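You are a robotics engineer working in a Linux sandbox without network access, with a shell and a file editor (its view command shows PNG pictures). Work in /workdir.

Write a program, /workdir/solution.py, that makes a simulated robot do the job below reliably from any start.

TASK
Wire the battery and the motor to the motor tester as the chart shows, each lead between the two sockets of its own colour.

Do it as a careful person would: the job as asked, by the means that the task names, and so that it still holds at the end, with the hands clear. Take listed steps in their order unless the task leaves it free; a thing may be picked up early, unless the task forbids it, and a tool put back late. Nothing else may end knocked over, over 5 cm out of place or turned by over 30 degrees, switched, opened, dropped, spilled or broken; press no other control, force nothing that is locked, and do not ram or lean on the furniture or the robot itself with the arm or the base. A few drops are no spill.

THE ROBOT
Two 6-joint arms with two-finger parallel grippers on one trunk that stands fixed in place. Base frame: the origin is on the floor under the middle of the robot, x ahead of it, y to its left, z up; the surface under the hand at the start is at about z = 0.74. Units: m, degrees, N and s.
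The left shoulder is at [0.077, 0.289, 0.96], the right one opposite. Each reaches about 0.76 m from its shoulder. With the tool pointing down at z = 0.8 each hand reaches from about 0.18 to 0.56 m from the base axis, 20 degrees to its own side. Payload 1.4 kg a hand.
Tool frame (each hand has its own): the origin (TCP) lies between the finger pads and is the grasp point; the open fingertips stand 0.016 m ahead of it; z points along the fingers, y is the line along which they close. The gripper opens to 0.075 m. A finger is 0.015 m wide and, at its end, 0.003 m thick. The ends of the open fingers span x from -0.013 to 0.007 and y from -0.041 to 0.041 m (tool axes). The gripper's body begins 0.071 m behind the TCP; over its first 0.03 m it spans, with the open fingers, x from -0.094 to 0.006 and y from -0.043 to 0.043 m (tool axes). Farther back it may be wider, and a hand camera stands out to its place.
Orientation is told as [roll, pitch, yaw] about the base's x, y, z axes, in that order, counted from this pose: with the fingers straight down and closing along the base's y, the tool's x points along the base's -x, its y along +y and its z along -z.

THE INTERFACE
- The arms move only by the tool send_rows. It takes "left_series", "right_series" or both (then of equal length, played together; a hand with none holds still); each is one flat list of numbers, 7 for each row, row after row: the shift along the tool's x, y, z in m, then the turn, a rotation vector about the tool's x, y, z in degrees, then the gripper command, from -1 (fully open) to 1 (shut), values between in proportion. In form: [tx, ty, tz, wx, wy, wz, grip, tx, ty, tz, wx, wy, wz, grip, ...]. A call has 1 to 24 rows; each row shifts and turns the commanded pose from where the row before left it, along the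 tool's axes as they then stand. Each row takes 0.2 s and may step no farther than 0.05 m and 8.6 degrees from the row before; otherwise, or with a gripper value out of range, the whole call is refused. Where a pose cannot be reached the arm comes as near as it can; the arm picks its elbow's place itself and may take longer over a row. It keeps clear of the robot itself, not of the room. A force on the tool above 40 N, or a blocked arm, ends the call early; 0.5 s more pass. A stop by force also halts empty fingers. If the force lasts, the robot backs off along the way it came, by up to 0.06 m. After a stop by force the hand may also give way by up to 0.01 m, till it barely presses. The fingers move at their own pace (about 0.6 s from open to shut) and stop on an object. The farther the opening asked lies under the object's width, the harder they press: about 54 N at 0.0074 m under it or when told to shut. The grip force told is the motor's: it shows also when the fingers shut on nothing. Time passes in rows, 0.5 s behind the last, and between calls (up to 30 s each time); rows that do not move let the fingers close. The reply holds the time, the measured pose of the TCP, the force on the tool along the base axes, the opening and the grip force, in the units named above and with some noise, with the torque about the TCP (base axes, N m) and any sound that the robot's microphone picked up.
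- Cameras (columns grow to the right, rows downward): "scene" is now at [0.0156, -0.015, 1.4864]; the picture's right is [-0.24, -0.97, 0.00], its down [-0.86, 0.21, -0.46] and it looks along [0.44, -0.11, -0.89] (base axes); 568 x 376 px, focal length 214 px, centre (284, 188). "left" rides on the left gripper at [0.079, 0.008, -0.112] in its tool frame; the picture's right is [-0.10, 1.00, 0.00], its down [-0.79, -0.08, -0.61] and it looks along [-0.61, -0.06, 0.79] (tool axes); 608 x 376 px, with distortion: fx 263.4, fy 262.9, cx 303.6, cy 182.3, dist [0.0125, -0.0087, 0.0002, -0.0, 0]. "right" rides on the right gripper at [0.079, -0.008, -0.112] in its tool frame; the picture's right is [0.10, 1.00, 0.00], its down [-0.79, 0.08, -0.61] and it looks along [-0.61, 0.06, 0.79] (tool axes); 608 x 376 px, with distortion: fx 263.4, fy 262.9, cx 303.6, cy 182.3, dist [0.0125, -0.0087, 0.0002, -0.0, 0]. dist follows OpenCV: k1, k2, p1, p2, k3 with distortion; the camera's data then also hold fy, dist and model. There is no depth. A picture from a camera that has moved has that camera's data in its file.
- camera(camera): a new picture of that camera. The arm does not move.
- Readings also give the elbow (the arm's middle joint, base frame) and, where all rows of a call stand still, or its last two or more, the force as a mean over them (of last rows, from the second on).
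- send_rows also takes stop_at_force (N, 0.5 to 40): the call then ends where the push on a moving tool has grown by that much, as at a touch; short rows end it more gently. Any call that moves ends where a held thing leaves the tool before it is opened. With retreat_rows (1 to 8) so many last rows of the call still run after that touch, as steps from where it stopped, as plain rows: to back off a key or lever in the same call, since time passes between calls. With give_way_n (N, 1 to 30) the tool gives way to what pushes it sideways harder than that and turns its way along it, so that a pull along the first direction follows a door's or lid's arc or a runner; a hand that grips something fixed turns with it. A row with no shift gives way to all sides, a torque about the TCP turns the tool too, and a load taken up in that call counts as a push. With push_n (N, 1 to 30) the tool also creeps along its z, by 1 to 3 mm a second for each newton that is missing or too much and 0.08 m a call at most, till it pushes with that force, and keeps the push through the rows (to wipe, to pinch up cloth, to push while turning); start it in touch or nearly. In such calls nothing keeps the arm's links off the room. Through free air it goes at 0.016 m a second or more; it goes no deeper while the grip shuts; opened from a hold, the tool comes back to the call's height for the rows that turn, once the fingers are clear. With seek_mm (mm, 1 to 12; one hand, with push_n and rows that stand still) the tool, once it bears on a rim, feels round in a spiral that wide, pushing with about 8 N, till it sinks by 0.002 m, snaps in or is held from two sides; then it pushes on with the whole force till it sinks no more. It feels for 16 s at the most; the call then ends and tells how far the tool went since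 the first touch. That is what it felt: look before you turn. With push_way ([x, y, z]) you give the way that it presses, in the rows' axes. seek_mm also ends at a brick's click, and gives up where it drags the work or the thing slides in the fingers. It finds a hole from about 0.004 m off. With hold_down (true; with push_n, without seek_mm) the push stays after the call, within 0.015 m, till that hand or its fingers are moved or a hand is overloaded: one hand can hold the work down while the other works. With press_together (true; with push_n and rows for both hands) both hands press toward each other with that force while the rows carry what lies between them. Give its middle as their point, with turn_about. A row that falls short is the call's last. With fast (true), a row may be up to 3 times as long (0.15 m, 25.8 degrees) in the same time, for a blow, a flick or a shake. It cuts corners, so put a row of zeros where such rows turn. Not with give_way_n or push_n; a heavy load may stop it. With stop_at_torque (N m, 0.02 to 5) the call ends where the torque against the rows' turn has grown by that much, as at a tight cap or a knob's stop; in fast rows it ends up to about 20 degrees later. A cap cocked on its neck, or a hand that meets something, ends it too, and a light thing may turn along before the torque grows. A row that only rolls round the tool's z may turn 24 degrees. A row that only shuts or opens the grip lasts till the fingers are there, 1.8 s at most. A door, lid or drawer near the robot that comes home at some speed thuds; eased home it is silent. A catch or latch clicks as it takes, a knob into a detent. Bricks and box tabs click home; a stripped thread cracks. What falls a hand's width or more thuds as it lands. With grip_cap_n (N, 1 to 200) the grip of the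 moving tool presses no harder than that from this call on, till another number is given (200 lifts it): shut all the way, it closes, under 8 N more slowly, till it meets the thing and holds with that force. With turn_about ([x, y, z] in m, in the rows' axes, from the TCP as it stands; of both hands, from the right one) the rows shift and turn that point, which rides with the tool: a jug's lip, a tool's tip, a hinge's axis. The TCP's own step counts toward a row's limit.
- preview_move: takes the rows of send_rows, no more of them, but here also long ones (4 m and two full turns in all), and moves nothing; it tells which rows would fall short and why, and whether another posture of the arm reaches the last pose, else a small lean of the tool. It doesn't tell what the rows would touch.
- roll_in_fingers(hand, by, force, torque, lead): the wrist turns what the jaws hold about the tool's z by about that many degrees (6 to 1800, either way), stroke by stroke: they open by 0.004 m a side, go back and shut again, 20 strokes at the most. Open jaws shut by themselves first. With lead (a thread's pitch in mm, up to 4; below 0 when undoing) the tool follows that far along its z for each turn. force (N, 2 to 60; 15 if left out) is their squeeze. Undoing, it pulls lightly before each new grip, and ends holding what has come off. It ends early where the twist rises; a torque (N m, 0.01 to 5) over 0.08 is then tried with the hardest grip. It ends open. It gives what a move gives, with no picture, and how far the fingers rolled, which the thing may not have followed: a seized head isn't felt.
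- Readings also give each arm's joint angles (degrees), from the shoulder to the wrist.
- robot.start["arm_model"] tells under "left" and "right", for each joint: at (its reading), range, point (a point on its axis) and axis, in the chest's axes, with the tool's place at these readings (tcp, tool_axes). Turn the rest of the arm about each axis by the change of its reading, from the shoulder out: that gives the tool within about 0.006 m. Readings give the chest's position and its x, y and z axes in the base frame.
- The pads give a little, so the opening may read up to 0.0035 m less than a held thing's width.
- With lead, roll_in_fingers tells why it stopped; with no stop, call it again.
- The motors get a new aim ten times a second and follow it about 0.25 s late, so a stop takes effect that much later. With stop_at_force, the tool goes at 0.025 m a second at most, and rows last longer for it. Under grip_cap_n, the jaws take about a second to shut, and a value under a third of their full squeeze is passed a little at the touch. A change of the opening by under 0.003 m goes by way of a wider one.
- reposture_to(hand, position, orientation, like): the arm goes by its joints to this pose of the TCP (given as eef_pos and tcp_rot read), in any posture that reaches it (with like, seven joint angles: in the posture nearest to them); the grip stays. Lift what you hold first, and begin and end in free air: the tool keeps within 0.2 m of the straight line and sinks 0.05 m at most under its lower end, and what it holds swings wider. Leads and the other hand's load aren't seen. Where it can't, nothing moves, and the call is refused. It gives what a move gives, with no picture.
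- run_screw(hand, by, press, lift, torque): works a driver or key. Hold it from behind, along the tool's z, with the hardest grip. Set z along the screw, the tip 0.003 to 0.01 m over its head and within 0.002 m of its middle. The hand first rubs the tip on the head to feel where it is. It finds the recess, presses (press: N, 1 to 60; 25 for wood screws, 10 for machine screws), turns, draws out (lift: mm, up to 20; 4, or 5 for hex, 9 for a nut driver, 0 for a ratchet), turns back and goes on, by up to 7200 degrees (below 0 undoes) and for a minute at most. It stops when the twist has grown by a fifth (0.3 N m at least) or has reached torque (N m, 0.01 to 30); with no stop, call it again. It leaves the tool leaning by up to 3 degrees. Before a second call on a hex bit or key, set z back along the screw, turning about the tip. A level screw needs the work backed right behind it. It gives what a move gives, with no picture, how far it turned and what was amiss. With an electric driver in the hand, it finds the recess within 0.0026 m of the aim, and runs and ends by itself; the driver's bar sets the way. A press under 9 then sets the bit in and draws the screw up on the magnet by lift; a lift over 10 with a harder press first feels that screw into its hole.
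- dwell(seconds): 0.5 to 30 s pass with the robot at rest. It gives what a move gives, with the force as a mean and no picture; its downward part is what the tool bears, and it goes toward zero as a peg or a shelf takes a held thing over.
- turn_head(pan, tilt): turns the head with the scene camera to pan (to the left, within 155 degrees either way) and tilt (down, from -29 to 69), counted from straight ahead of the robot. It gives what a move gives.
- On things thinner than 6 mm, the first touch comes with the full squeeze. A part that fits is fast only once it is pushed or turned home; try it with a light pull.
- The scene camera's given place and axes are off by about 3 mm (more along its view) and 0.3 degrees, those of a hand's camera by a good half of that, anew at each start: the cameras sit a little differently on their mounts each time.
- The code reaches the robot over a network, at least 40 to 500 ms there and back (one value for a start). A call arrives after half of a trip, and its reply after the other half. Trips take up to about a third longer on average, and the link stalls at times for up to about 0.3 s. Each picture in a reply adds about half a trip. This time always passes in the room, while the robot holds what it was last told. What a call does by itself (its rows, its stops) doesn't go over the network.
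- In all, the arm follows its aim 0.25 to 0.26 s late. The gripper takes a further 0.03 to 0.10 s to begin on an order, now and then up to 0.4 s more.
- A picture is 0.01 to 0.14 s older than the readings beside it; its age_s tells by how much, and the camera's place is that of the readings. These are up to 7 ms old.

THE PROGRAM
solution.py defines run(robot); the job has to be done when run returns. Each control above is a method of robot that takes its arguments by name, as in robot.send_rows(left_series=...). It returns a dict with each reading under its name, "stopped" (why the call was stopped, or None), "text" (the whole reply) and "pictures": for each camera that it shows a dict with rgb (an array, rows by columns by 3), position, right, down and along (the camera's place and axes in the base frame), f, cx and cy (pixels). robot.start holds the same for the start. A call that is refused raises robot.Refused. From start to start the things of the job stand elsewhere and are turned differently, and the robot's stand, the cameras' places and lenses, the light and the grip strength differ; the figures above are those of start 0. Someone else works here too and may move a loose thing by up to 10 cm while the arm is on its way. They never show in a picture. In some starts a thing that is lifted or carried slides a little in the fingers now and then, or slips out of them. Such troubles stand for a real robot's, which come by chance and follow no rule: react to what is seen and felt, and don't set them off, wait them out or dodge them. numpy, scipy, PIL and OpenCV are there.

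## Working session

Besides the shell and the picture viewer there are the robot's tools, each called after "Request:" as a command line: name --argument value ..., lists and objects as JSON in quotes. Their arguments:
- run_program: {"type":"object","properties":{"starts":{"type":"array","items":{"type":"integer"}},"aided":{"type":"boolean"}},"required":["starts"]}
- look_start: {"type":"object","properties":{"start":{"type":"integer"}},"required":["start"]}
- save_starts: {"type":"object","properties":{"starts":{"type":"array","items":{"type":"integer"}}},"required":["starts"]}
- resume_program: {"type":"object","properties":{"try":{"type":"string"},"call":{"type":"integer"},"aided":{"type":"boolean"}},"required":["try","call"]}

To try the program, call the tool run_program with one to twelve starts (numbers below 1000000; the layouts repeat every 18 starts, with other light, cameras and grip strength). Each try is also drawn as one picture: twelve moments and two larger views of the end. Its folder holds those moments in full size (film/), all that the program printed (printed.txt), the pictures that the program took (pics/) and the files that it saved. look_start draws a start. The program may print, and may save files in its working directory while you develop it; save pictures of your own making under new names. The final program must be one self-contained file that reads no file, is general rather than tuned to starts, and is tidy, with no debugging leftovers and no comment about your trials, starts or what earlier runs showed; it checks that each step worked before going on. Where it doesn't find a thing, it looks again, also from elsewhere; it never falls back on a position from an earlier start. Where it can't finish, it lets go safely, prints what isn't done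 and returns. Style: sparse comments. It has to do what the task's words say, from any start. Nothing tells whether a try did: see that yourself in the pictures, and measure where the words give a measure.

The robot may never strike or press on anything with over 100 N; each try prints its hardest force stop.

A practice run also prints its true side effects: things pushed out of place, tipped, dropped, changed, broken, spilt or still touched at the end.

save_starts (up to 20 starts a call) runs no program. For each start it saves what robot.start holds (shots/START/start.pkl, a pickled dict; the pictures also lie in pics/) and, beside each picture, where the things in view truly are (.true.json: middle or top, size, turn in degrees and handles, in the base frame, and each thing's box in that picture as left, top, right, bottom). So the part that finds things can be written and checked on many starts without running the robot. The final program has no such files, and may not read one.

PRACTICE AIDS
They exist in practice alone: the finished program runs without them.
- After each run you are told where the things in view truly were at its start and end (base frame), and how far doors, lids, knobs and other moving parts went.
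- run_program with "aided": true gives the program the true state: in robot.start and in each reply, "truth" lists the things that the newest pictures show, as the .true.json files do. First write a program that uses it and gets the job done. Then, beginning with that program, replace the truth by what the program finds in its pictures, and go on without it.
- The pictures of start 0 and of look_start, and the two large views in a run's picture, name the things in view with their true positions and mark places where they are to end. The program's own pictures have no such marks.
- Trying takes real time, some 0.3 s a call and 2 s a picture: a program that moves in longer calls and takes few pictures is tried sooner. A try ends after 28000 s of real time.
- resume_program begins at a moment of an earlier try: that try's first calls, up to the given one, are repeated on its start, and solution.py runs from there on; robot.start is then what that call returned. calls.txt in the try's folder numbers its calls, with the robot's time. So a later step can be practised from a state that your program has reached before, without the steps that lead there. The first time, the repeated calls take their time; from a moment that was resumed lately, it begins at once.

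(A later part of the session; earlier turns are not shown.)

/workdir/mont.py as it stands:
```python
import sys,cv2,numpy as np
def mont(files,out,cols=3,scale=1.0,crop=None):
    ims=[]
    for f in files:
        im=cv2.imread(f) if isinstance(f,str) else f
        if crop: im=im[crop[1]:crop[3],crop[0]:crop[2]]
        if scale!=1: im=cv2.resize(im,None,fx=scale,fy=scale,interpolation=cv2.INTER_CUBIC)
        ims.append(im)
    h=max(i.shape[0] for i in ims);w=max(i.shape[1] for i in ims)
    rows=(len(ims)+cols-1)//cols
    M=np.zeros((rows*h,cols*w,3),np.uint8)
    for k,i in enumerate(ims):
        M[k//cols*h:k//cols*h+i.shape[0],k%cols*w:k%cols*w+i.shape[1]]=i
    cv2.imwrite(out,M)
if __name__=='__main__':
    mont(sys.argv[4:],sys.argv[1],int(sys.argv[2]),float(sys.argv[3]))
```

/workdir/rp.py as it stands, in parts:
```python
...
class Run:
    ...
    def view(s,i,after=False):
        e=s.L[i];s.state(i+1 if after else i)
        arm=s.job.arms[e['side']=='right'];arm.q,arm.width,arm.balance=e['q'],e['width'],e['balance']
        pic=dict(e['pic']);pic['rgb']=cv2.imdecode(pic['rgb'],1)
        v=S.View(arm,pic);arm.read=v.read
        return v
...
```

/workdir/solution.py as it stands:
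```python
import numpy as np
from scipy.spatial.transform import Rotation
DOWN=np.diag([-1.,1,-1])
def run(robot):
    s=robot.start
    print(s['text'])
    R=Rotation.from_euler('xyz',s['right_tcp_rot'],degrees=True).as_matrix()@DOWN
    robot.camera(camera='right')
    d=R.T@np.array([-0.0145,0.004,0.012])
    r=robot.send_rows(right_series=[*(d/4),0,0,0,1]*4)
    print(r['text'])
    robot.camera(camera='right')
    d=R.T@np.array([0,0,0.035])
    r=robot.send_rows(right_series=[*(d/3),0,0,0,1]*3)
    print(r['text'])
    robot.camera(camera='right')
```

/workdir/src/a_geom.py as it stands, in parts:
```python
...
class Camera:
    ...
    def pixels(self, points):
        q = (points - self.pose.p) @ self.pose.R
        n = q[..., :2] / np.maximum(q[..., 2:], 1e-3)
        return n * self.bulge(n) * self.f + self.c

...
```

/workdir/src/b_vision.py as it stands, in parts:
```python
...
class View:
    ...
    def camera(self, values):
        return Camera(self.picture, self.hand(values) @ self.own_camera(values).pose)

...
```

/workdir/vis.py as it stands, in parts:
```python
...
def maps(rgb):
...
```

```bash
cd /workdir; head -c 29000 src/e_job.py
```

```text
Plan = namedtuple('Plan', 'cost arm plug lean backward device spot')
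LEANS = rad([20, 26, 32])
HOVER = 0.045
CARRY_LEVEL = TABLE + 0.062
NARROW = 0.003
PAD_GIVE = rad(0.15)  # a held plug tips by so much for each newton of push


def grip_pose(plug, lean, height=0.0, at=GRIP_AT, backward=False):
    """The hand astride a plug, its lowest fingertips beside the point at, that high over the table."""
    hand = hand_pose(np.zeros(3), plug[3] + np.pi * backward, lean)
    at = at + (lean - LEANS[0]) * 0.01
    tip = plug_pose(plug).along(REAR + FRONT - at if backward else at).p
    return hand.shifted(np.r_[tip[:2], TABLE + height] - hand(FINGERTIP))


def tip_height(hand):
    return hand(FINGERTIP)[2] - TABLE


def flat_distance(a, b):
    return np.linalg.norm(a[:2] - b[:2])


class Planner:
    """Chooses which plug goes next, by which hand and where."""

    def __init__(self, scene, arms):
        self.scene, self.arms = scene, arms
        self.active = None
        self.troubles = []
        self.setbacks = Counter()
        self.overviews = []

    def ease(self, arm, plug, lean, backward=False):
        """The joint margin for gripping a lying plug; below zero where that cannot be done."""
        low, high = (grip_pose(plug, lean, height, backward=backward) for height in (0, HOVER))
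        return -1 if self.scene.bumps(low) else min(arm.margin(low), arm.margin(high))

    def socket_ease(self, arm, socket, lean):
        return arm.margin(grip_pose(plug_values(self.scene.seated(*socket)), lean, SOCKET_Z - PLUG_Z)) - 5

    def hand_for(self, socket):
        """The arm and the lean that reach a plug in this socket best."""
        return max(((arm, lean) for arm in self.arms for lean in LEANS),
                   key=lambda way: min(25, self.socket_ease(way[0], socket, way[1])) - 30 * way[1] + (way[0] is self.active))

    def trouble(self, values):
        return sum(flat_distance(values, place) < 0.012 for place in self.troubles)

    def covered(self, point):
        """How surely a finished lead hangs over that point."""
        return max([self.scene.exposure(point, c) for c in COLOURS if not self.scene.empty(c)], default=0)

    def crowding(self, spot):
        return max(view.clutter(view.camera(self.scene.belief), finger_room(spot, GRIP_AT)) for view in self.overviews)

    def direct_plans(self, plug):
        for arm in self.arms:
            for lean in LEANS:
                ease = self.ease(arm, plug.values, lean)
                for device in self.scene.empty(plug.colour) if ease > 3 else []:
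                    margin = min(ease, self.socket_ease(arm, (device, plug.colour), lean))
                    if margin > 3:
                        cost = 5 * (lean - LEANS[0]) + max(0, 15 - margin) / 10 + 0.2 * (arm is not self.active)
                        yield Plan(cost, arm, plug, lean, False, device, None)

    def free_spots(self, colour):
        """Places to lay a plug of this lead down, best first, as (cost, plug values)."""
        scene, bench, spots = self.scene, self.scene.bench(), []
        for ahead in (-0.09, -0.12, -0.15, -0.18):
            for left in np.arange(-0.264, 0.27, 0.024):
                for yaw in rad([0, 35, -35, 70, -70]):
                    spot = np.r_[bench([ahead, left, 0])[:2], PLUG_Z, yaw, 0]
                    rear = plug_pose(spot).along(BOOT).p
                    ways = [flat_distance(rear, scene.socket(device, colour).along(-0.04).p)
                            for device in scene.empty(colour) + scene.full(colour)]
                    if rear[0] > 0.27 and (ways[1] < 0.19 or not scene.full(colour)):
                        spots.append((8 * ways[0] + abs(yaw) + 10 * self.crowding(spot) + self.covered(spot[:3])
                                      + self.trouble(spot), spot))
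        return sorted(spots, key=lambda s: s[0])

    def relay_plan(self, plug):
        """A way to lay a plug down where it can be taken up again for its socket."""
        grips = [(arm, lean, backward) for backward in (False, True) for lean in rad([20, 8, 30]) for arm in self.arms
                 if self.ease(arm, plug.values, lean, backward) > 2]
        halfway = None
        for cost, spot in self.free_spots(plug.colour) if grips else []:
            for arm, lean, backward in grips:
                if self.ease(arm, spot, lean, backward) > 4:
                    plan = Plan(cost, arm, plug, lean, backward, None, spot)
                    if any(p.cost < 1.5 for p in self.direct_plans(plug._replace(values=spot))):
                        return plan
                    halfway = halfway or plan
                    break
        return halfway

    def order_costs(self, colours):
        """For each lead, how many more loose plugs end under finished leads if it goes first."""
        under = {(a, b): sum(self.scene.exposure(plug.values[:3], a) for plug in self.scene.loose[b])
                 for a in colours for b in colours}
        costs = dict.fromkeys(colours, np.inf)
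        for order in permutations(colours):
            costs[order[0]] = min(costs[order[0]], sum(under[pair] for pair in combinations(order, 2)))
        return {colour: cost - min(costs.values()) for colour, cost in costs.items()}

    def twin_cost(self, plug, goal):
        """Carrying a plug drags the lead's other plug along, which should stay easy to take."""
        for twin in self.scene.loose[plug.colour]:
            if twin is not plug:
                way, aside = goal - plug.values[:3], (twin.values - plug.values)[1]
                end = twin.values[:3] + 0.25 * way
                end = goal + (end - goal) * min(1, 0.18 / flat_distance(end, goal))
                return 2 * self.covered(end) + 0.8 * (aside * way[1] > 0)
        return 0

    def choose(self, colours):
        """The next plan, or the colour of a lead that must first be found or freed."""
        scene, options = self.scene, []
        for colour, order in self.order_costs(colours).items():
            base = 1.5 * order - 4 * bool(scene.full(colour)) + 0.5 * self.setbacks[colour]
            options.append((base + 5.5, colour))
            for plug in scene.loose[colour]:
                cost = base + 8 * plug.crowding + 3 * (1 - plug.quality) + 2 * self.trouble(plug.values)
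                plans = list(self.direct_plans(plug))
                for plan in plans:
                    goal = scene.socket(plan.device, colour).p
                    options.append((cost + plan.cost + self.twin_cost(plug, goal) + 3 * flat_distance(goal, plug.values), plan))
                if not plans:
                    options.append((cost + 2.5, plug))
        for _, option in sorted(options, key=lambda o: o[0]):
            option = self.relay_plan(option) if isinstance(option, Plug) else option
            if option:
                return option


class Job:
    def __init__(self, robot):
        self.belief = Belief()
        self.scene = Scene(self.belief)
        self.arms = [Arm(robot, side, self.belief) for side in ('left', 'right')]
        self.planner = Planner(self.scene, self.arms)
        self.snapped = set()
        self.last_seen = {}
        self.searches = Counter()

    # Looking round

    def park(self, arm):
        arm.travel(hand_pose([0.27, 0.33 * arm.sign, 0.96], 0, rad(10)), NARROW)

    def use(self, arm):
        if self.planner.active is not arm:
            self.park(self.arms[arm is self.arms[0]])
            self.planner.active = arm

    def arm_near(self, point):
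        active = self.planner.active
        return active if active.sign * point[1] > -0.06 else self.arms[active is self.arms[0]]

    def look_down(self, arm, point, yaw=0.0, level=0.9, width=NARROW):
        """Looks down on the table round a point, from as near as the arm gets."""
        self.use(arm)
        shoulder = arm.chain.points[1, :2]
        way = point[:2] - 0.03 * np.array([np.cos(yaw), np.sin(yaw)]) - shoulder
        way *= np.clip(np.linalg.norm(way), 0.2, 0.44) / np.linalg.norm(way)
        arm.travel(hand_pose(np.r_[shoulder + way, level], yaw, rad(8)), width)
        return self.scene.look(arm)

    def overview(self, arm, point, yaw=0.0, level=0.9):
        view = self.look_down(arm, point, yaw, level)
        self.scene.scan(view, [colour for colour in COLOURS if self.scene.empty(colour)])
        self.planner.overviews = self.planner.overviews[-1:] + [view]
        self.last_seen.update({colour: plugs[0].values[:3] for colour, plugs in self.scene.loose.items() if plugs})
        return view

    def calibrate(self, arm):
        for x, y in ((0.29, 0.11), (0.27, 0.2), (0.31, 0.03)):
            arm.travel(hand_pose([x, y * arm.sign, 0.845], 0, 0), FULL_OPEN)
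            if arm.look().sight_fingers():
                break

    def survey(self):
        """Finds the three devices and the leads. True if the devices were found."""
        scene, fresh, done = self.scene, list(self.arms), []
        for x, y, z, lean in ((0.34, 0.06, 0.91, 28), (0.40, 0.16, 0.86, 32), (0.30, -0.04, 0.88, 30), (0.46, 0.08, 0.9, 24)):
            for arm in sorted(set(self.arms) - set(done), key=lambda arm: (arm is not self.planner.active, arm.side)):
                self.use(arm)
                if arm in fresh:
                    self.calibrate(fresh.pop(0))
                arm.travel(hand_pose([x, y * arm.sign, z], 0, rad(lean)), NARROW)
                scene.spot_devices(scene.look(arm, 45))
                if all(device in self.belief for device in PANELS):
                    self.overview(arm, scene.bench()([-0.11, 0.12 * arm.sign, 0]), level=0.92)
                    done.append(arm)
        return bool(done)

    def inspect(self, sockets):
        """Looks whether these sockets hold their plugs, and pushes home those that stand out."""
        scene, depths = self.scene, {}
        for socket in sockets:
            for ahead, left, yaw in ((0.01, 0, 0), (-0.02, 0.03, -20), (-0.02, -0.03, 20)):
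                if socket not in depths:
                    point = scene.socket(*socket)([ahead, left, 0])
                    view = self.look_down(self.arm_near(point), point, rad(yaw), 0.875, FULL_OPEN)
                    seen = {other: scene.depth_seen(view, *other) for other in sockets
                            if flat_distance(scene.socket(*other).p, point) < 0.1}
                    depths.update({other: depth for other, depth in seen.items() if depth is not None and other not in depths})
        for socket, depth in depths.items():
            if depth == 0:
                scene.filled.discard(socket)
                self.snapped.discard(socket)
                self.last_seen[socket[1]] = scene.socket(*socket).along(-0.07).p
            elif socket not in scene.filled or depth < (0.012 if socket in self.snapped else 0.0138):
                scene.filled.add(socket)
                self.snapped.discard(socket)
                self.push_again(*self.straddle(socket, depth), socket, depth)

    # Picking up

    def follow(self, view, colour, guess=None):
        """Refines the place of the plug under the hand. False if it is not there."""
        if guess is not None:
            self.belief.put('plug', guess, [0.01, 0.01, 0.001, 0.2, 0.04])
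        fit, quality = view.fit_plug(self.belief, [view.arm.side, 'plug'], lying, colour, (5, 3, 2))
        if quality > 0.45:
            self.belief.accept(fit)
        return quality > 0.45

    def touch_table(self, arm, pose):
        """Lowers the fingertips to the table. False if they stand on something else."""
        arm.nudge((pose.shifted(UP * 0.012), 0.002))
        for force in (4, 6):
            arm.go((pose.shifted(UP * -0.005), 0.002), stop_at_force=force)
            if tip_height(arm.pose()) < 0.002:
                self.belief.accept(self.belief.solve([arm.side], lambda v: np.array([tip_height(arm.pose(v)) / 0.0008])))
                return True
        return tip_height(arm.pose()) < 0.0035

    def pick_up(self, plan):
        arm, colour, scene, belief = plan.arm, plan.plug.colour, self.scene, self.belief

        def astride(height, at):
            return grip_pose(belief['plug'], plan.lean, height, at, plan.backward)

        def crowding(at):
            turned = plug_values(lying(belief) @ Pose([REAR + FRONT, 0, 0], axes(np.pi))) if plan.backward else belief['plug']
            return view.clutter(view.camera(belief), finger_room(turned, at), belief['plug'])

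        self.use(arm)
        arm.travel(grip_pose(plan.plug.values, plan.lean, HOVER, backward=plan.backward), OPENING)
        view = scene.look(arm)
        scene.scan(view, [colour], 0.58)
        near = [p for p in scene.loose[colour] if flat_distance(p.values, plan.plug.values) < 0.02
                and abs(wrap(p.values[3] - plan.plug.values[3])) < rad(20)]
        plug = min(near, key=lambda p: flat_distance(p.values, plan.plug.values), default=None)
        if plug is None or not self.follow(view, colour, plug.values):
            return False
        at = min(LANDINGS, key=lambda at: crowding(at) + 5 * abs(at - GRIP_AT))
        if crowding(at) > 0.08 or scene.bumps(astride(0, at)):
            return False
        arm.go((astride(0.018, at), 0.004))
        view = scene.look(arm)
        if not self.follow(view, colour) or crowding(at) > 0.12 or not self.touch_table(arm, astride(0, at)):
            return False
        held = plug_values(Pose(np.zeros(3), DOWN) @ arm.pose().inv() @ lying(belief))
        held[1], held[3] = 0, np.pi * plan.backward
        belief.put('held', held, [0.0012, 0.0004, 0.0008, 0.015, 0.025])
        if self.close_on(arm) and self.watch(arm, colour) > 0.35:
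            scene.loose[colour] = [p for p in scene.loose[colour] if p is not plug]
            return True
        arm.move_fingers(OPENING)
        return False

    def close_on(self, arm):
        """Feels softly first, so that no cable gets the full squeeze. True if the width is a plug's."""
        arm.move_fingers(0.0095)
        if 0.0103 < arm.width < 0.0127:
            arm.move_fingers(0)
        return arm.grip == 1 and self.holds(arm)

    @staticmethod
    def holds(arm):
        return 0.009 < arm.width < 0.0125

    def watch(self, arm, colour, socket=None, touching=False):
        """Measures the held plug anew and tells how well it fits. Before a socket's ring, only small shifts show."""
        belief, view = self.belief, self.scene.look(arm)
        camera, hand = view.camera(belief), view.hand(belief)
        view.holding = True
        if socket:
            view.hide(camera.pixels(socket(circle(RING + 0.001, 12))))

        def ends(pose):
            return camera.pixels(pose([[REAR, 0, 0], [TIP, 0, 0]]))

        before = hand @ in_hand(belief)
        best, moved = view.plug_edges(camera, before, colour, 2.5).quality(camera, before) + 0.15, 0
        loose = [0.002, 0.0003, 0.002, 0.02, 0.06]
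        for slide, sink, tilt in ((0, 0, 0), (0, 4, 0), (0, -4, 0), (-10, 0, 0), (0, 0, 10), (0, 0, -10)):
            if socket or best > 0.95:
                break
            belief.put('slid', belief['held'] + [slide * 1e-3, 0, -sink * 1e-3, 0, rad(tilt)], loose)
            fit, quality = view.fit_plug(belief, ['slid'], lambda v: hand @ in_hand(v, 'slid'), colour)
            if quality > max(best, 0.45):
                best, slid = quality + 0.05, fit.values['slid']
                moved = abs(ends(hand @ in_hand(fit.values, 'slid')) - ends(before)).max()
        if moved > 1.5:
            belief.put('held', slid, loose)
        elif touching:
            belief.loosen('held', [0.001, 0, 0.0007, 0, 0.01])

        def place(values):
            return view.hand(values) @ in_hand(values)

        def contact(values):
            return [socket.inv()(place(values).along(TIP).p)[0] / 0.0006] if touching else []

        fit, quality = view.fit_plug(belief, [arm.side, 'held'], place, colour, (2.5, 2), contact)
        if quality > 0.35:
            belief.accept(fit)
        return quality

    # Carrying

    def bring(self, arm, plug, step):
        arm.cross_to(plug @ in_hand(self.belief).inv(), step)
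        return self.holds(arm)

    def carry(self, arm, goal):
        """Draws the held plug out from under whatever lies on its pin and takes it over goal."""
        back = (arm.pose() @ in_hand(self.belief)).along(-0.018).shifted(UP * 0.012)
        arm.go((back @ in_hand(self.belief).inv(), 0.006), (back.raised(CARRY_LEVEL) @ in_hand(self.belief).inv(), 0.012))
        return self.holds(arm) and self.bring(arm, goal.raised(CARRY_LEVEL), 0.02)

    def lay_down(self, arm, spot):
        hand = plug_pose(spot) @ in_hand(self.belief).inv()
        arm.go((hand.shifted(UP * (0.014 - tip_height(hand))), 0.008))
        arm.go((hand.shifted(UP * (0.002 - tip_height(hand))), 0.003), stop_at_force=4)
        self.let_go(arm)

    def put_aside(self, arm, colour):
        """Lays the held plug down at a free place, to be gripped afresh."""
        plug = arm.pose() @ in_hand(self.belief)
        self.bring(arm, plug.along(-0.03).shifted(UP * 0.02), 0.012)
        spots = sorted(self.planner.free_spots(colour)[:80], key=lambda s: s[0] + 6 * flat_distance(s[1], plug.p))
        for _, spot in spots:
            if arm.margin(plug_pose(spot) @ in_hand(self.belief).inv()) > 4:
                if self.bring(arm, plug_pose(spot).raised(CARRY_LEVEL), 0.02):
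                    self.lay_down(arm, spot)
                return
        self.let_go(arm)

    def let_go(self, arm):
        arm.move_fingers(OPENING)
        hand = arm.pose()
        arm.go((hand.shifted(-0.02 * hand.R[:, 2]), 0.005))

    # Plugging in

    def push(self, arm, socket, depth, force, tilt=0.0, step=0.005):
        """Presses the pin toward this depth, the hand kept in line with the hole. Gives the depth reached."""
        plug = (socket @ Pose(np.zeros(3), axes(0, tilt - PAD_GIVE * force))).along(depth - TIP)
        hand, push = plug @ in_hand(self.belief).inv(), force * socket.R[:, 0]
        arm.press(hand, np.r_[push, np.cross(plug.p - hand.p, push)], step)
        return self.pin_tip(arm, socket)[0] - 0.0004 * force

    def pin_tip(self, arm, socket):
        return socket.inv()((arm.pose() @ in_hand(self.belief)).along(TIP).p)

    def push_home(self, arm, name, socket):
        """Pushes harder until the plug snaps in, then eases off. Gives the pin's depth."""
        snaps = arm.heard.count('snap')
        for force, tilt in ((13, 0), (15, -2.5), (17, 0.5)):
            depth = self.push(arm, socket, PIN, force, rad(tilt))
            if arm.heard.count('snap') > snaps:
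                self.snapped.add(name)
            if name in self.snapped or depth < 0.003 or not self.holds(arm):
                break
        return self.push(arm, socket, PIN if name in self.snapped else np.clip(depth, 0, PIN), 0, step=0.008)

    def astride_socket(self, name, lean, depth, height=0.0):
        plug = plug_values(self.scene.socket(*name).along(depth - TIP))
        return grip_pose(plug, lean, SOCKET_Z - PLUG_Z + height, GRIP_AT - 0.002)

    def straddle(self, name, depth):
        """Brings open fingers round a plug in its socket. Gives the arm and its lean."""
        arm, lean = self.planner.hand_for(name)
        self.use(arm)
        arm.travel(self.astride_socket(name, lean, depth, 0.025), OPENING)
        self.scene.look(arm)
        arm.nudge((self.astride_socket(name, lean, depth, 0.004), 0.003), stop_at_force=10)
        return arm, lean

    def grip_in_socket(self, arm, lean, name, depth):
        self.scene.look(arm)
        arm.nudge((self.astride_socket(name, lean, depth), 0.002))
        held = plug_values(Pose(np.zeros(3), DOWN) @ arm.pose().inv() @ self.scene.socket(*name).along(depth - TIP))
        self.belief.put('held', held * [1, 0, 1, 0, 1], [0.0012, 0.0004, 0.0008, 0.015, 0.025])
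        return self.close_on(arm)

    def push_again(self, arm, lean, name, depth):
        """A plug that is let go lines up with its hole, so it goes home more easily from a new grip."""
        for _ in range(2):
            if name not in self.snapped:
                arm.move_fingers(OPENING)
                if self.grip_in_socket(arm, lean, name, min(depth, 0.012)):
                    self.push_home(arm, name, self.scene.socket(*name))
                depth = PIN
        self.let_go(arm)

    def plug_in(self, arm, name):
        """With the plug held over the place before its socket. True if it ends in the socket."""
        def socket(aside=(0, 0)):
            pose = self.scene.socket(*name)
            return Pose(pose(np.r_[0, aside]), pose.R)

        def hand_at(depth, aside=(0, 0)):
            return socket(aside).along(depth - TIP) @ in_hand(self.belief).inv()

        for aside in 1e-3 * np.array([[0, 0], [0, 0], [0, -3], [0, 3], [3, 0], [-3, 0]]):
            arm.go((hand_at(-0.028, (0, -0.004)), 0.005))
            if not self.holds(arm) or self.watch(arm, name[1]) < 0.35:
                return False
            lean = np.arcsin(hand_at(0).R[:, 2] @ socket().R[:, 0])
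            if not rad(9) < lean < rad(42) or arm.margin(hand_at(PIN)) < 1 or self.scene.bumps(hand_at(0.0045)):
                return False
            for depth in (-0.007, -0.004, -0.004):
                arm.nudge((hand_at(depth, aside), 0.003))
                self.watch(arm, name[1], socket())
                if np.linalg.norm(self.pin_tip(arm, socket(aside))[1:]) < 0.0015:
                    break
            arm.nudge((hand_at(-0.002, aside), 0.002))
            if self.push(arm, socket(aside), 0.007, 4, step=0.002) > 0.0035:
                depth = self.push_home(arm, name, socket(aside / 2))
                if depth > 0.008 and self.holds(arm):
                    self.scene.filled.add(name)
                    self.push_again(arm, np.clip(lean, rad(18), rad(32)), name, depth - 0.002)
                    return True
                self.snapped.discard(name)
                self.push(arm, socket(), -0.002, -8 * (depth > 0.004))
            elif self.holds(arm):
                self.watch(arm, name[1], socket(), touching=True)
            arm.go((hand_at(-0.014), 0.004))
        return False

    def deliver(self, arm, name):
        if self.holds(arm) and self.plug_in(arm, name):
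            return True
        if self.holds(arm):
            self.put_aside(arm, name[1])
        else:
            self.let_go(arm)
        return False

    def carry_out(self, plan):
        arm, colour, scene, planner = plan.arm, plan.plug.colour, self.scene, self.planner
        if not self.pick_up(plan):
            planner.troubles.append(plan.plug.values)
            planner.setbacks[colour] += 1
            if tip_height(arm.pose()) > 0.008:
                return
        elif plan.device is None:
            planner.troubles.append(plan.plug.values)
            if self.carry(arm, plug_pose(plan.spot)):
                self.lay_down(arm, plan.spot)
        else:
            self.carry(arm, scene.seated(plan.device, colour).along(-0.045))
            planner.setbacks[colour] = 0 if self.deliver(arm, (plan.device, colour)) else planner.setbacks[colour] + 1
        self.look_for_rest(arm, colour)

    def look_for_rest(self, arm, colour):
        if any(self.scene.empty(c) for c in COLOURS):
            here = arm.pose().p[:2] - [0.07, 0]
            ends = [plug.values[:2] for plug in self.scene.loose[colour]] or [self.scene.bench().along(-0.1).p[:2]]
            way = np.mean(ends, 0) - here
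            self.overview(arm, here + way * min(0.6, 0.15 / np.linalg.norm(way)))

    # Freeing covered plugs

    def recover(self, colour):
        """Looks for a lead's plugs from new places; where that does not help, draws the lead into the open."""
        scene, planner, bench = self.scene, self.planner, self.scene.bench()
        planner.setbacks[colour] += 1
        self.searches[colour] += 1
        k = self.searches[colour]
        point = self.last_seen.get(colour, bench.along(-0.1).p)
        if scene.full(colour):
            point = (point + scene.socket(scene.full(colour)[0], colour).along(-0.12).p) / 2
        if k % 4 in (0, 3) or colour not in self.last_seen:
            point = bench([(-0.09, -0.17, -0.05)[k % 3], (0.1, -0.1, -0.26, 0.26, 0.0)[k % 5], 0])
        arm = self.arm_near(point)
        known = [plug.values for plug in scene.loose[colour]]
        view = self.overview(arm, point, rad((0, -40, 25, -65)[k % 4]) * arm.sign, 0.875)
        if any(plug.crowding < 0.08 and planner.trouble(plug.values) < 2 for plug in scene.loose[colour]):
            return
        if k % 2 and not known:
            return
        if scene.full(colour):
            self.inspect([socket for socket in SOCKETS if socket[1] == colour])
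            if len(scene.full(colour)) == 1:
                self.draw_out((scene.full(colour)[0], colour))
        else:
            self.tug(view, colour)

    def draw_out(self, name):
        """Unplugs a lead's first plug, lifts the whole lead clear, and lays it out anew on the way back in."""
        scene, colour = self.scene, name[1]
        arm, lean = self.straddle(name, PIN)
        if not self.grip_in_socket(arm, lean, name, PIN):
            return self.let_go(arm)
        socket = scene.socket(*name)
        if not any(self.push(arm, socket, 0.004, force, step=0.004) < 0.002 for force in (-7, -10, -13)):
            self.push(arm, socket, PIN, 0)
            self.push_home(arm, name, socket)
            return self.let_go(arm)
        scene.filled.discard(name)
        self.snapped.discard(name)
        scene.loose[colour] = []
        arm.heard = ''
        arm.go((socket.along(-0.07) @ in_hand(self.belief).inv(), 0.008))
        spots = [socket([ahead, left, 0]) for ahead in (-0.11, -0.14, -0.17, -0.19) for left in np.arange(-0.16, 0.17, 0.02)
                 if np.hypot(ahead + 0.04, left) < 0.17]
        spot = min(spots, key=lambda p: 3 * self.planner.covered(p) + 5 * self.planner.crowding(np.r_[p[:2], PLUG_Z, 0, 0])
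                   - 5 * abs(p[1] - socket.p[1]) + 40 * max(0, 0.31 - p[0]) + 20 * max(0, -0.26 - scene.bench().inv()(p)[1]))
        side = np.sign(spot[1] - socket.p[1])
        stops = [(socket.along(-0.17).p, 0.08), (spot + [0.03, 0, 0], 0.33), (spot + [0.03, 0, 0], 0.27),
                 (spot + [0.0, -0.08 * side, 0], 0.15), (socket.along(-0.07).p, CARRY_LEVEL - TABLE)]
        for point, height in stops:
            self.bring(arm, Pose(np.r_[max(point[0], 0.32), point[1], TABLE + height], socket.R), 0.02)
        self.deliver(arm, name)
        self.last_seen[colour] = spot
        self.overview(arm, spot)

    def tug(self, view, colour):
        """Pinches a loose lead's cable lightly at a free place and draws it away from the panels."""
        scene, planner = self.scene, self.planner
        rears = [plug_pose(plug.values).along(-0.055).p for plug in scene.loose[colour]] or [scene.bench().along(-0.15).p]

        def pieces(view):
            return view.cable_pieces(view.camera(self.belief), colour, scene.bench().p[0] - 0.04)

        def astride(piece, height):
            return grip_pose(piece, rad(10), height, -0.004)

        options = [(min(flat_distance(piece, rear) for rear in rears) + 0.02 * abs(piece[3]) + 0.05 * planner.trouble(piece)
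                    + 0.01 * (arm is not planner.active), arm, piece) for piece in pieces(view) for arm in self.arms]
        for _, arm, piece in sorted(options, key=lambda o: o[0]):
            if planner.ease(arm, piece, rad(10)) > 6:
                break
        else:
            return
        planner.troubles.append(piece)
        self.use(arm)
        arm.travel(astride(piece, 0.03), OPENING)
        near = [p for p in pieces(scene.look(arm)) if flat_distance(p, piece) < 0.02 and abs(p[3] - piece[3]) < rad(35)]
        piece = min(near, key=lambda p: flat_distance(p, piece), default=None)
        if piece is None or not self.touch_table(arm, astride(piece, 0)):
            return
        arm.move_fingers(0.0035)
        ends = [piece + np.r_[0.08 * np.cos(a), 0.08 * np.sin(a), 0, 0, 0] for a in rad(np.arange(75, 290, 15))]
        ends = [end for end in ends if end[0] > 0.26 and arm.margin(astride(end, 0.012)) > 3]
        if ends and arm.width < 0.006:
            end = min(ends, key=lambda end: planner.covered(end[:3]) + 5 * planner.crowding(end)
                      - 20 * min(flat_distance(end, rear) for rear in rears) + 10 * end[0])
            arm.go((astride(piece, 0.012), 0.004), (astride(end, 0.012), 0.008), (astride(end, 0.004), 0.004))
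            scene.loose[colour] = []
        self.let_go(arm)
        self.overview(arm, (piece[:2] + arm.pose().p[:2]) / 2 + [0.04, 0])

    # The whole job

    def work(self):
        scene = self.scene
        if not self.survey():
            return
        checked = False
        for _ in range(70):
            missing = [colour for colour in COLOURS if scene.empty(colour)]
            if any('pop' in ar
```

```bash
cd /workdir; tail -c +29001 src/e_job.py; echo ------; cat dev.py
```

```text
m.heard for arm in self.arms) or not missing and not checked:
                for arm in self.arms:
                    arm.heard = ''
                self.inspect([socket for socket in SOCKETS if socket in scene.filled])
                checked = True
            elif not missing:
                return
            else:
                checked = False
                step = self.planner.choose(missing)
                if isinstance(step, Plan):
                    self.carry_out(step)
                else:
                    self.recover(step)

    def finish(self):
        for arm in self.arms:
            if arm.grip == 1:
                self.let_go(arm)
            self.park(arm)
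        for device, colour in SOCKETS:
            if (device, colour) not in self.scene.filled:
                print(f'Not done: the {colour} lead is not plugged into the {device}.')
            elif (device, colour) not in self.snapped:
                print(f'Not sure: the {colour} plug is in the {device}, but was not heard to snap in.')


def run(robot):
    job = Job(robot)
    try:
        job.work()
    except robot.Refused as refusal:
        print('Stopped, a move was refused:', refusal)
    job.finish()
------


# ---- development hooks
import pickle as _pk, time as _tm, traceback as _tb
np.set_printoptions(precision=4, suppress=True, linewidth=220)
_LOG=[];_TXT=[];_ST={'calls':0,'truth':None,'t':0,'job':None}
_OUT=open('trace.txt','w')
import builtins as _bi
def print(*a):
    _bi.print(*a,file=_OUT,flush=True)
    if str(a[0]).startswith(('END','Not ','Stopped')):_bi.print(*a)
def _mm(v): return np.round(np.asarray(v)*1000,1)
def _pv(v): return '(%.0f %.0f %.1f y%.0f p%.1f)'%(v[0]*1e3,v[1]*1e3,v[2]*1e3,np.degrees(v[3]),np.degrees(v[4]))
def _truth(colour=None):
    T=_ST['truth'] or []
    return ' '.join('%s[%.0f %.0f %.0f y%.0f t%.0f]'%(t['name'][:3],*(np.array(t['centre'])*1e3),t['yaw']+90,t['tilt']) for t in T if 'plug' in t['name'] and (colour is None or colour in t['name']))
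class _Robot:
    def __init__(s,r): s._r=r;s.start=r.start;s.Refused=r.Refused;_ST['truth']=r.start.get('truth')
    def __getattr__(s,n):
        f=getattr(s._r,n)
        def call(**k):
            r=f(**k);_ST['calls']+=1
            if r.get('truth') is not None:_ST['truth']=r['truth']
            if n=='send_rows':
                side='left' if 'left_series' in k else 'right'
                _ST['F']=r[side+'_force'];_ST['t']=r['time_s']
                extra=[l for l in r['text'].split('\n') if not l.startswith(('time_s','left_','right_','chest','head',"left joints","right joints",'stops so far')) and 'as much as was asked' not in l]
                _TXT.append((_ST['calls'],k,r['text']))
                if extra or np.linalg.norm(r[side+'_force'])>22:print('      #%d'%_ST['calls'],side,extra,r[side+'_force'])
            return r
        return call
_look=Arm.look
def _l(self):
    v=_look(self);j=_ST['job']
    _LOG.append(dict(side=self.side,pic={k:x for k,x in v.picture.items()},q=v.q,width=v.width,call=_ST['calls'],mean=self.belief.mean.copy(),cov=self.belief.cov.astype(np.float64),index=dict(self.belief.index),filled=set(j.scene.filled),truth=_ST['truth'],balance=self.balance,where=[f.name for f in _tb.extract_stack()[-5:-1]]))
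    _LOG[-1]['pic']['rgb']=cv2.imencode('.png',v.picture['rgb'])[1]
    return v
Arm.look=_l
def _wrap(cls,name,before=None,after=None):
    f=getattr(cls,name)
    def g(self,*a,**k):
        if before:before(self,*a,**k)
        r=f(self,*a,**k)
        if after:after(self,r,*a,**k)
        return r
    setattr(cls,name,g)
def _n(): return '#%d p%d'%(_ST['calls'],len(_LOG)-1)
_wrap(Job,'survey',after=lambda s,r:print(_n(),'survey',r,{d:s.belief[d] for d in PANELS if d in s.belief}))
_wrap(Scene,'scan',after=lambda s,r,v,cs,*a,**k:print('   ',_n(),'scan',v.arm.side,' '.join('%s(%.0f %.0f y%.0f q%.2f c%.2f)'%(c[:3],p.values[0]*1e3,p.values[1]*1e3,np.degrees(p.values[3]),p.quality,p.crowding) for c in cs for p in s.loose[c])))
_wrap(Job,'carry_out',before=lambda s,p:print(_n(),'t=%.0f PLAN'%_ST['t'],p.arm.side,p.plug.colour,_pv(p.plug.values),'lean %.0f'%np.degrees(p.lean),'back' if p.backward else '',p.device,'' if p.spot is None else 'RELAY '+_pv(p.spot),'cost %.1f'%p.cost,_truth(p.plug.colour)))
_wrap(Job,'follow',after=lambda s,r,v,c,*a:print('   ',_n(),'follow',r,_pv(s.belief['plug'])))
_wrap(Job,'close_on',before=lambda s,arm,*a:_ST.update(h=tip_height(arm.pose())),after=lambda s,r,arm:print('   ',_n(),'close',r,'h %.1f'%(_ST['h']*1e3),'w %.1f'%(arm.width*1e3)))
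_wrap(Job,'pick_up',after=lambda s,r,p:r or print('   ',_n(),'PICK FAILED h %.1f'%(tip_height(p.arm.pose())*1e3),_truth(p.plug.colour)))
_wrap(Job,'watch',after=lambda s,r,arm,c,*a,**k:print('   ',_n(),'watch','TOUCH' if k else 'near' if a else 'far','q%.2f'%r,_pv(s.belief['held']),'w %.1f'%(arm.width*1e3),'world',_pv(plug_values(arm.pose()@in_hand(s.belief))),_truth(c)))
_wrap(Job,'push',before=lambda s,arm,so,*a,**k:_ST.update(tip=s.pin_tip(arm,so)),after=lambda s,r,arm,so,d,F,*a,**k:print('   ',_n(),'push',F,'from',_mm(_ST['tip']),'depth %.1f'%(r*1e3),_mm(s.pin_tip(arm,so)),_ST['F']))
_wrap(Job,'carry',after=lambda s,r,arm,*a:r or print('   ',_n(),'LOST in carry',arm.width))
_wrap(Job,'plug_in',after=lambda s,r,arm,n:print('   ',_n(),('IN' if n in s.snapped else 'IN WITHOUT SNAP') if r else 'PLUG_IN FAILED',n,_truth(n[1])))
_wrap(Job,'recover',before=lambda s,c:print(_n(),'t=%.0f RECOVER'%_ST['t'],c,_truth(c)))
_wrap(Job,'tug',before=lambda s,v,c:print(_n(),'TUG',c,_truth(c)),after=lambda s,r,v,c:print(_n(),'tug done',c,_truth(c)))
_wrap(Job,'draw_out',before=lambda s,n:print(_n(),'DRAW_OUT',n,_truth(n[1])),after=lambda s,r,n:print(_n(),'draw done',_truth(n[1])))
_wrap(Job,'inspect',before=lambda s,n:print(_n(),'t=%.0f INSPECT'%_ST['t'],len(n)))
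_wrap(Scene,'depth_seen',after=lambda s,r,v,d,c:r is None or print('   ',_n(),'depth',d,c,'%.1f'%(r*1e3)))
_wrap(Job,'touch_table',after=lambda s,r,arm,p:r or print('   ',_n(),'TOUCH HIGH %.1f'%(tip_height(arm.pose())*1e3)))
_wrap(View,'sight_fingers',after=lambda s,r:print('   ',_n(),'fingers',r,_mm(s.arm.belief[s.arm.side][12:])))
_wrap(Arm,'move_fingers',after=lambda s,r,w:0<w<0.01 and print('   ',_n(),'soft w %.1f'%(s.width*1e3)))
_init=Job.__init__
def _i(self,robot): _ST['job']=self;_init(self,robot)
Job.__init__=_i
_run=run
def run(robot):
    t=_tm.time();c=_tm.process_time()
    try:_run(_Robot(robot))
    finally:
        import sys as _sy
        _pk.dump(dict(log=_LOG,txt=_TXT,start={k:v for k,v in robot.start.items()}),open('log.pkl','wb'))
        print('END calls',_ST['calls'],'pictures',len(_LOG),'filled',len(_ST['job'].scene.filled),'real %.0f cpu %.0f'%(_tm.time()-t,_tm.process_time()-c))
```

```bash
cd /workdir; cat t16.py; cat rp.py; cat pm.py; ls runs
```

```text
from rp import *
import time
R=Run('011');j=R.job
for i in (1,3):
    v=R.view(i,True);j.scene.scan(v,S.COLOURS);j.planner.overviews.append(v)
    print([(c[:3],np.round(p.values[:2]*1e3),round(p.quality,2),round(p.crowding,2)) for c in S.COLOURS for p in j.scene.loose[c]])
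j.planner.active=j.arms[1]
print(j.planner.order_costs(S.COLOURS));t=time.time();p=j.planner.choose(S.COLOURS);print(p.plug,p.device,p.arm.side,time.time()-t)
t=time.time();print(j.planner.relay_plan(p.plug),time.time()-t)
print(j.planner.hand_for(('motor','blue')))
for i,c in ((4,'red'),(12,'red'),(18,'black'),(24,'black'),(29,'orange'),(37,'orange'),(45,'yellow'),(52,'yellow'),(57,'blue'),(82,'orange'),(88,'blue')):
    v=R.view(i,True);b=j.belief
    print(i,[round(v.clutter(v.camera(b),S.finger_room(b['plug'],at),b['plug']),2) for at in S.LANDINGS],end=' ')
    v=R.view(i+1,True)
    print([round(v.clutter(v.camera(b),S.finger_room(b['plug'],at),b['plug']),2) for at in S.LANDINGS])
v=R.view(3,True);cam=v.camera(j.belief);C=Canvas(v,None,2)
for c in S.COLOURS:
    for p in v.cable_pieces(cam,c,0.44): C.line(cam.pixels(S.plug_pose(p)([[-0.005,0,0],[0.005,0,0]])))
cv2.imwrite('v/m2.png',C.done())
import sys,pickle,glob,types,cv2,numpy as np
from mont import mont
S=types.ModuleType('S');exec(''.join(open(f).read() for f in sorted(glob.glob('src/*.py'))),S.__dict__)
np.set_printoptions(precision=4,suppress=True,linewidth=200)
class Run:
    def __init__(s,name):
        s.dir=glob.glob('runs/%s*'%name)[0]
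        s.D=pickle.load(open(s.dir+'/log.pkl','rb'));s.L=s.D['log']
        s.robot=types.SimpleNamespace(start=s.D['start']);s.job=S.Job(s.robot)
    def state(s,i):
        e=s.L[i];b=s.job.belief;b.mean,b.cov,b.index=e['mean'].copy(),e['cov'].copy(),dict(e['index']);s.job.scene.filled=set(e['filled'])
        return b
    def view(s,i,after=False):
        e=s.L[i];s.state(i+1 if after else i)
        arm=s.job.arms[e['side']=='right'];arm.q,arm.width,arm.balance=e['q'],e['width'],e['balance']
        pic=dict(e['pic']);pic['rgb']=cv2.imdecode(pic['rgb'],1)
        v=S.View(arm,pic);arm.read=v.read
        return v
    def truth(s,i,colour=''):
        return [(t['name'],np.round(np.array(t['centre'])*1e3,1),t['yaw']+90,t['tilt']) for t in s.L[i]['truth'] or [] if 'plug' in t['name'] and colour in t['name']]
class Canvas:
    def __init__(s,view,box=None,k=1):
        im=view.picture['rgb'][...,::-1] if hasattr(view,'picture') else view
        s.box=box or (0,0,im.shape[1],im.shape[0]);s.k=k
        x0,y0,x1,y1=s.box
        s.im=cv2.resize(im[y0:y1,x0:x1],None,fx=k,fy=k,interpolation=cv2.INTER_CUBIC)
    def xy(s,uv): return tuple(int(round(c*16)) for c in (np.asarray(uv)-s.box[:2]+0.5)*s.k-0.5)
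    def dots(s,uv,c=(255,255,255),r=1.5):
        for p in np.atleast_2d(uv):
            if abs(p).max()<3000:cv2.circle(s.im,s.xy(p),int(r*16),c,-1,cv2.LINE_AA,4)
    def line(s,uv,c=(255,255,255)):
        for a,b in zip(uv,uv[1:]):
            if max(abs(a).max(),abs(b).max())<3000:cv2.line(s.im,s.xy(a),s.xy(b),c,1,cv2.LINE_AA,4)
    def outline(s,o,cam,pose):
        s.dots(cam.pixels(pose(o.points)),(255,255,255))
        for p,w in zip(o.seen,o.weights): s.dots(p,(0,255,0) if w>0.5 else (255,0,255),1.2)
    def done(s,text=''):
        im=s.im[::-1,::-1].copy();cv2.putText(im,text,(5,20),0,0.6,(255,255,255),2);return im
import sys,pickle,cv2,numpy as np
from mont import mont
# usage: pm.py run cols scale idx...   (pictures turned upright)
run,cols,scale=sys.argv[1],int(sys.argv[2]),float(sys.argv[3])
import glob
d=glob.glob('runs/%s*'%run)[0]
L=pickle.load(open(d+'/log.pkl','rb'))['log']
ims=[]
for a in sys.argv[4:]:
    i=int(a);im=cv2.imdecode(L[i]['pic']['rgb'],1)[::-1,::-1,::-1].copy()
    cv2.putText(im,'p%d #%d'%(i,L[i]['call']),(5,20),0,0.6,(255,255,255),2);ims.append(im)
mont(ims,'v/m.png',cols,scale)
002_start1
003_start0
004_start0
004_start11
005_start0
006_start0
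007_start0
008_start0
009_start0
010_start0
011_start0
012_start0
```

```bash
cd /workdir; cat > t17.py <<'E'
from rp import *
R=Run('011');j=R.job
ims=[]
for i in (12,13,82,88):
    v=R.view(i,True);b=j.belief
    im=v.picture['rgb'][...,::-1]
    bl=v.maps['black'];b2=bl*(1-v.maps['mat'])
    cam=v.camera(b);uv=cam.pixels(b['plug'][:3]);x,y=int(uv[0]),int(uv[1])
    box=(max(0,x-80),max(0,y-70));sl=np.s_[box[1]:box[1]+140,box[0]:box[0]+160]
    for m in (im,cv2.cvtColor((bl*255).astype(np.uint8),cv2.COLOR_GRAY2BGR),cv2.cvtColor((b2*255).astype(np.uint8),cv2.COLOR_GRAY2BGR)):
        ims.append(cv2.resize(m[sl][::-1,::-1],(400,350),interpolation=cv2.INTER_CUBIC))
mont(ims,'v/m.png',3,1)
E
python3 t17.py
```

```text
(no output)
```

View /workdir/v/m.png

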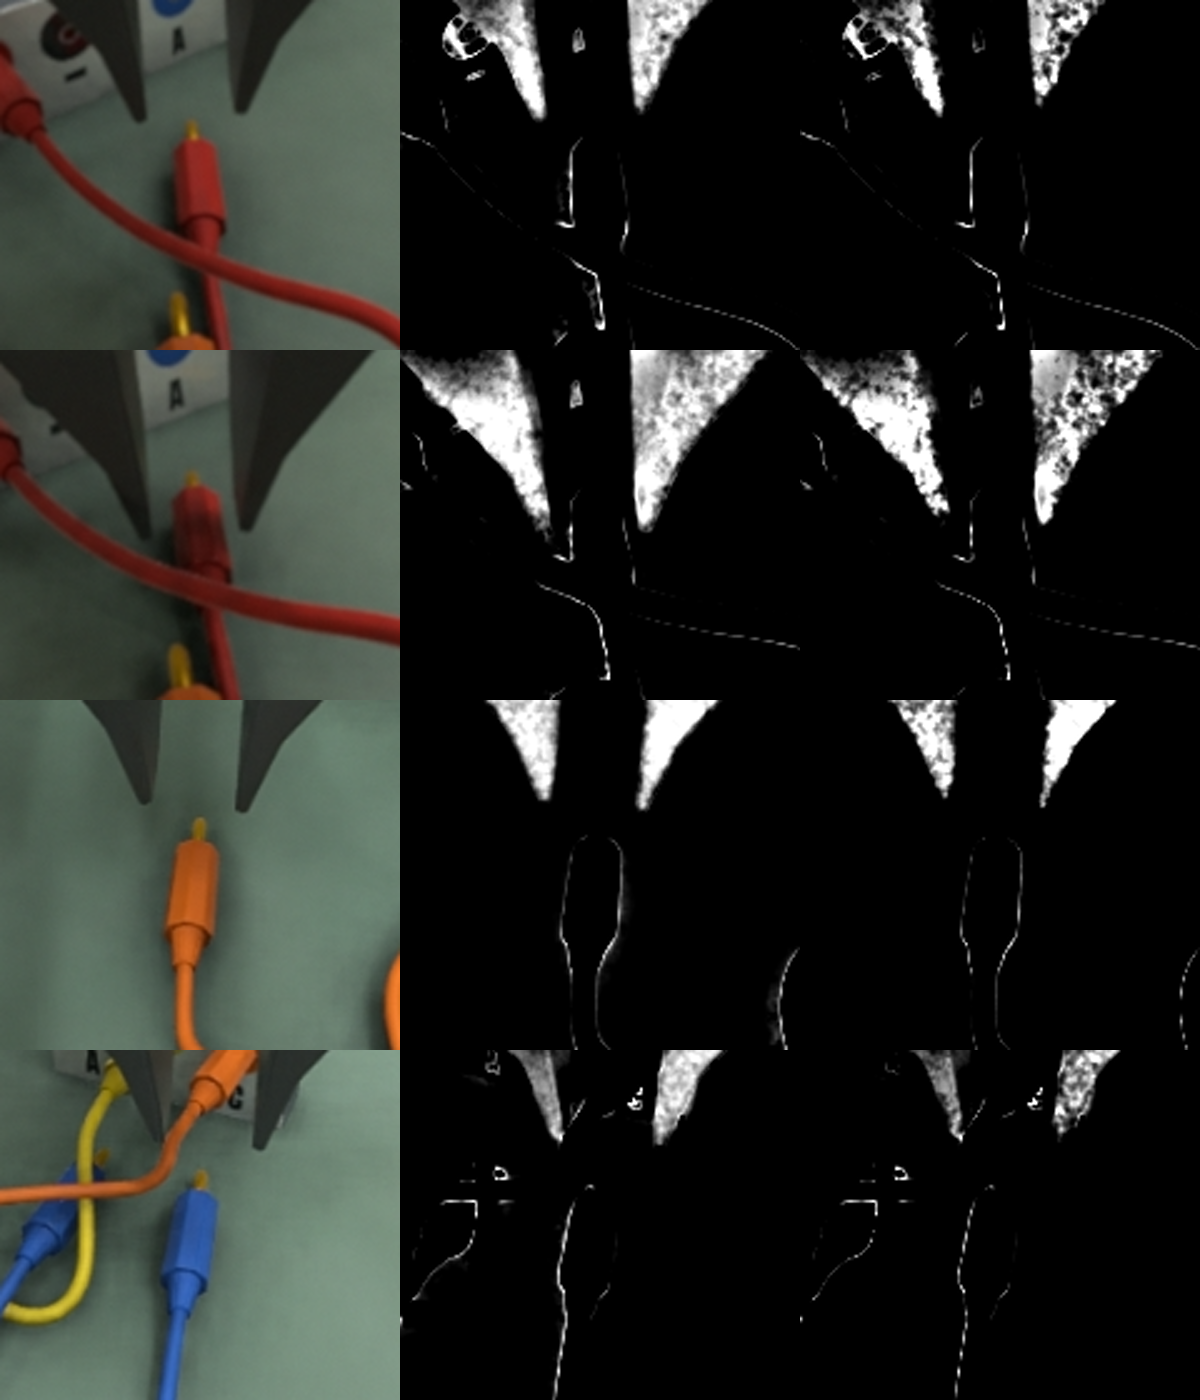

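```bash
cd /workdir; python3 t16.py 2>&1 | tail -13; cat src/*.py dev.py > solution.py; python3 -c "import solution"
```

```text
Plan(cost=np.float64(0.6676011982338588), arm=<S.Arm object at 0x7ff8c4a3cd70>, plug=Plug(colour='red', values=array([ 0.4331, -0.0279,  0.746 ,  0.0696,  0.0049]), quality=np.float32(0.951043), crowding=np.float64(0.0025641026659908458)), lean=np.float64(0.3490658503988659), backward=False, device=None, spot=array([0.387 , 0.1499, 0.746 , 0.    , 0.    ])) 0.20090603828430176
(<S.Arm object at 0x7ff8c4a196d0>, np.float64(0.3490658503988659))
4 [np.float64(0.02), np.float64(0.03), np.float64(0.01), np.float64(0.03), np.float64(0.01)] [np.float64(0.05), np.float64(0.05), np.float64(0.04), np.float64(0.04), np.float64(0.06)]
12 [np.float64(0.04), np.float64(0.11), np.float64(0.0), np.float64(0.17), np.float64(0.0)] [np.float64(0.17), np.float64(0.23), np.float64(0.09), np.float64(0.29), np.float64(0.02)]
18 [np.float64(0.0), np.float64(0.0), np.float64(0.0), np.float64(0.0), np.float64(0.0)] [np.float64(0.0), np.float64(0.0), np.float64(0.0), np.float64(0.0), np.float64(0.0)]
24 [np.float64(0.03), np.float64(0.0), np.float64(0.06), np.float64(0.0), np.float64(0.06)] [np.float64(0.03), np.float64(0.02), np.float64(0.04), np.float64(0.0), np.float64(0.04)]
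29 [np.float64(0.01), np.float64(0.01), np.float64(0.0), np.float64(0.01), np.float64(0.01)] [np.float64(0.0), np.float64(0.0), np.float64(0.01), np.float64(0.0), np.float64(0.01)]
37 [np.float64(0.0), np.float64(0.0), np.float64(0.0), np.float64(0.0), np.float64(0.0)] [np.float64(0.0), np.float64(0.0), np.float64(0.0), np.float64(0.0), np.float64(0.0)]
45 [np.float64(0.0), np.float64(0.0), np.float64(0.01), np.float64(0.0), np.float64(0.01)] [np.float64(0.01), np.float64(0.01), np.float64(0.01), np.float64(0.0), np.float64(0.01)]
52 [np.float64(0.0), np.float64(0.0), np.float64(0.0), np.float64(0.0), np.float64(0.0)] [np.float64(0.0), np.float64(0.0), np.float64(0.0), np.float64(0.0), np.float64(0.0)]
57 [np.float64(0.29), np.float64(0.32), np.float64(0.26), np.float64(0.34), np.float64(0.25)] [np.float64(0.28), np.float64(0.32), np.float64(0.26), np.float64(0.34), np.float64(0.24)]
82 [np.float64(0.04), np.float64(0.02), np.float64(0.05), np.float64(0.01), np.float64(0.05)] [np.float64(0.05), np.float64(0.03), np.float64(0.07), np.float64(0.01), np.float64(0.09)]
88 [np.float64(0.01), np.float64(0.01), np.float64(0.0), np.float64(0.01), np.float64(0.02)] [np.float64(0.0), np.float64(0.0), np.float64(0.01), np.float64(0.0), np.float64(0.01)]
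```

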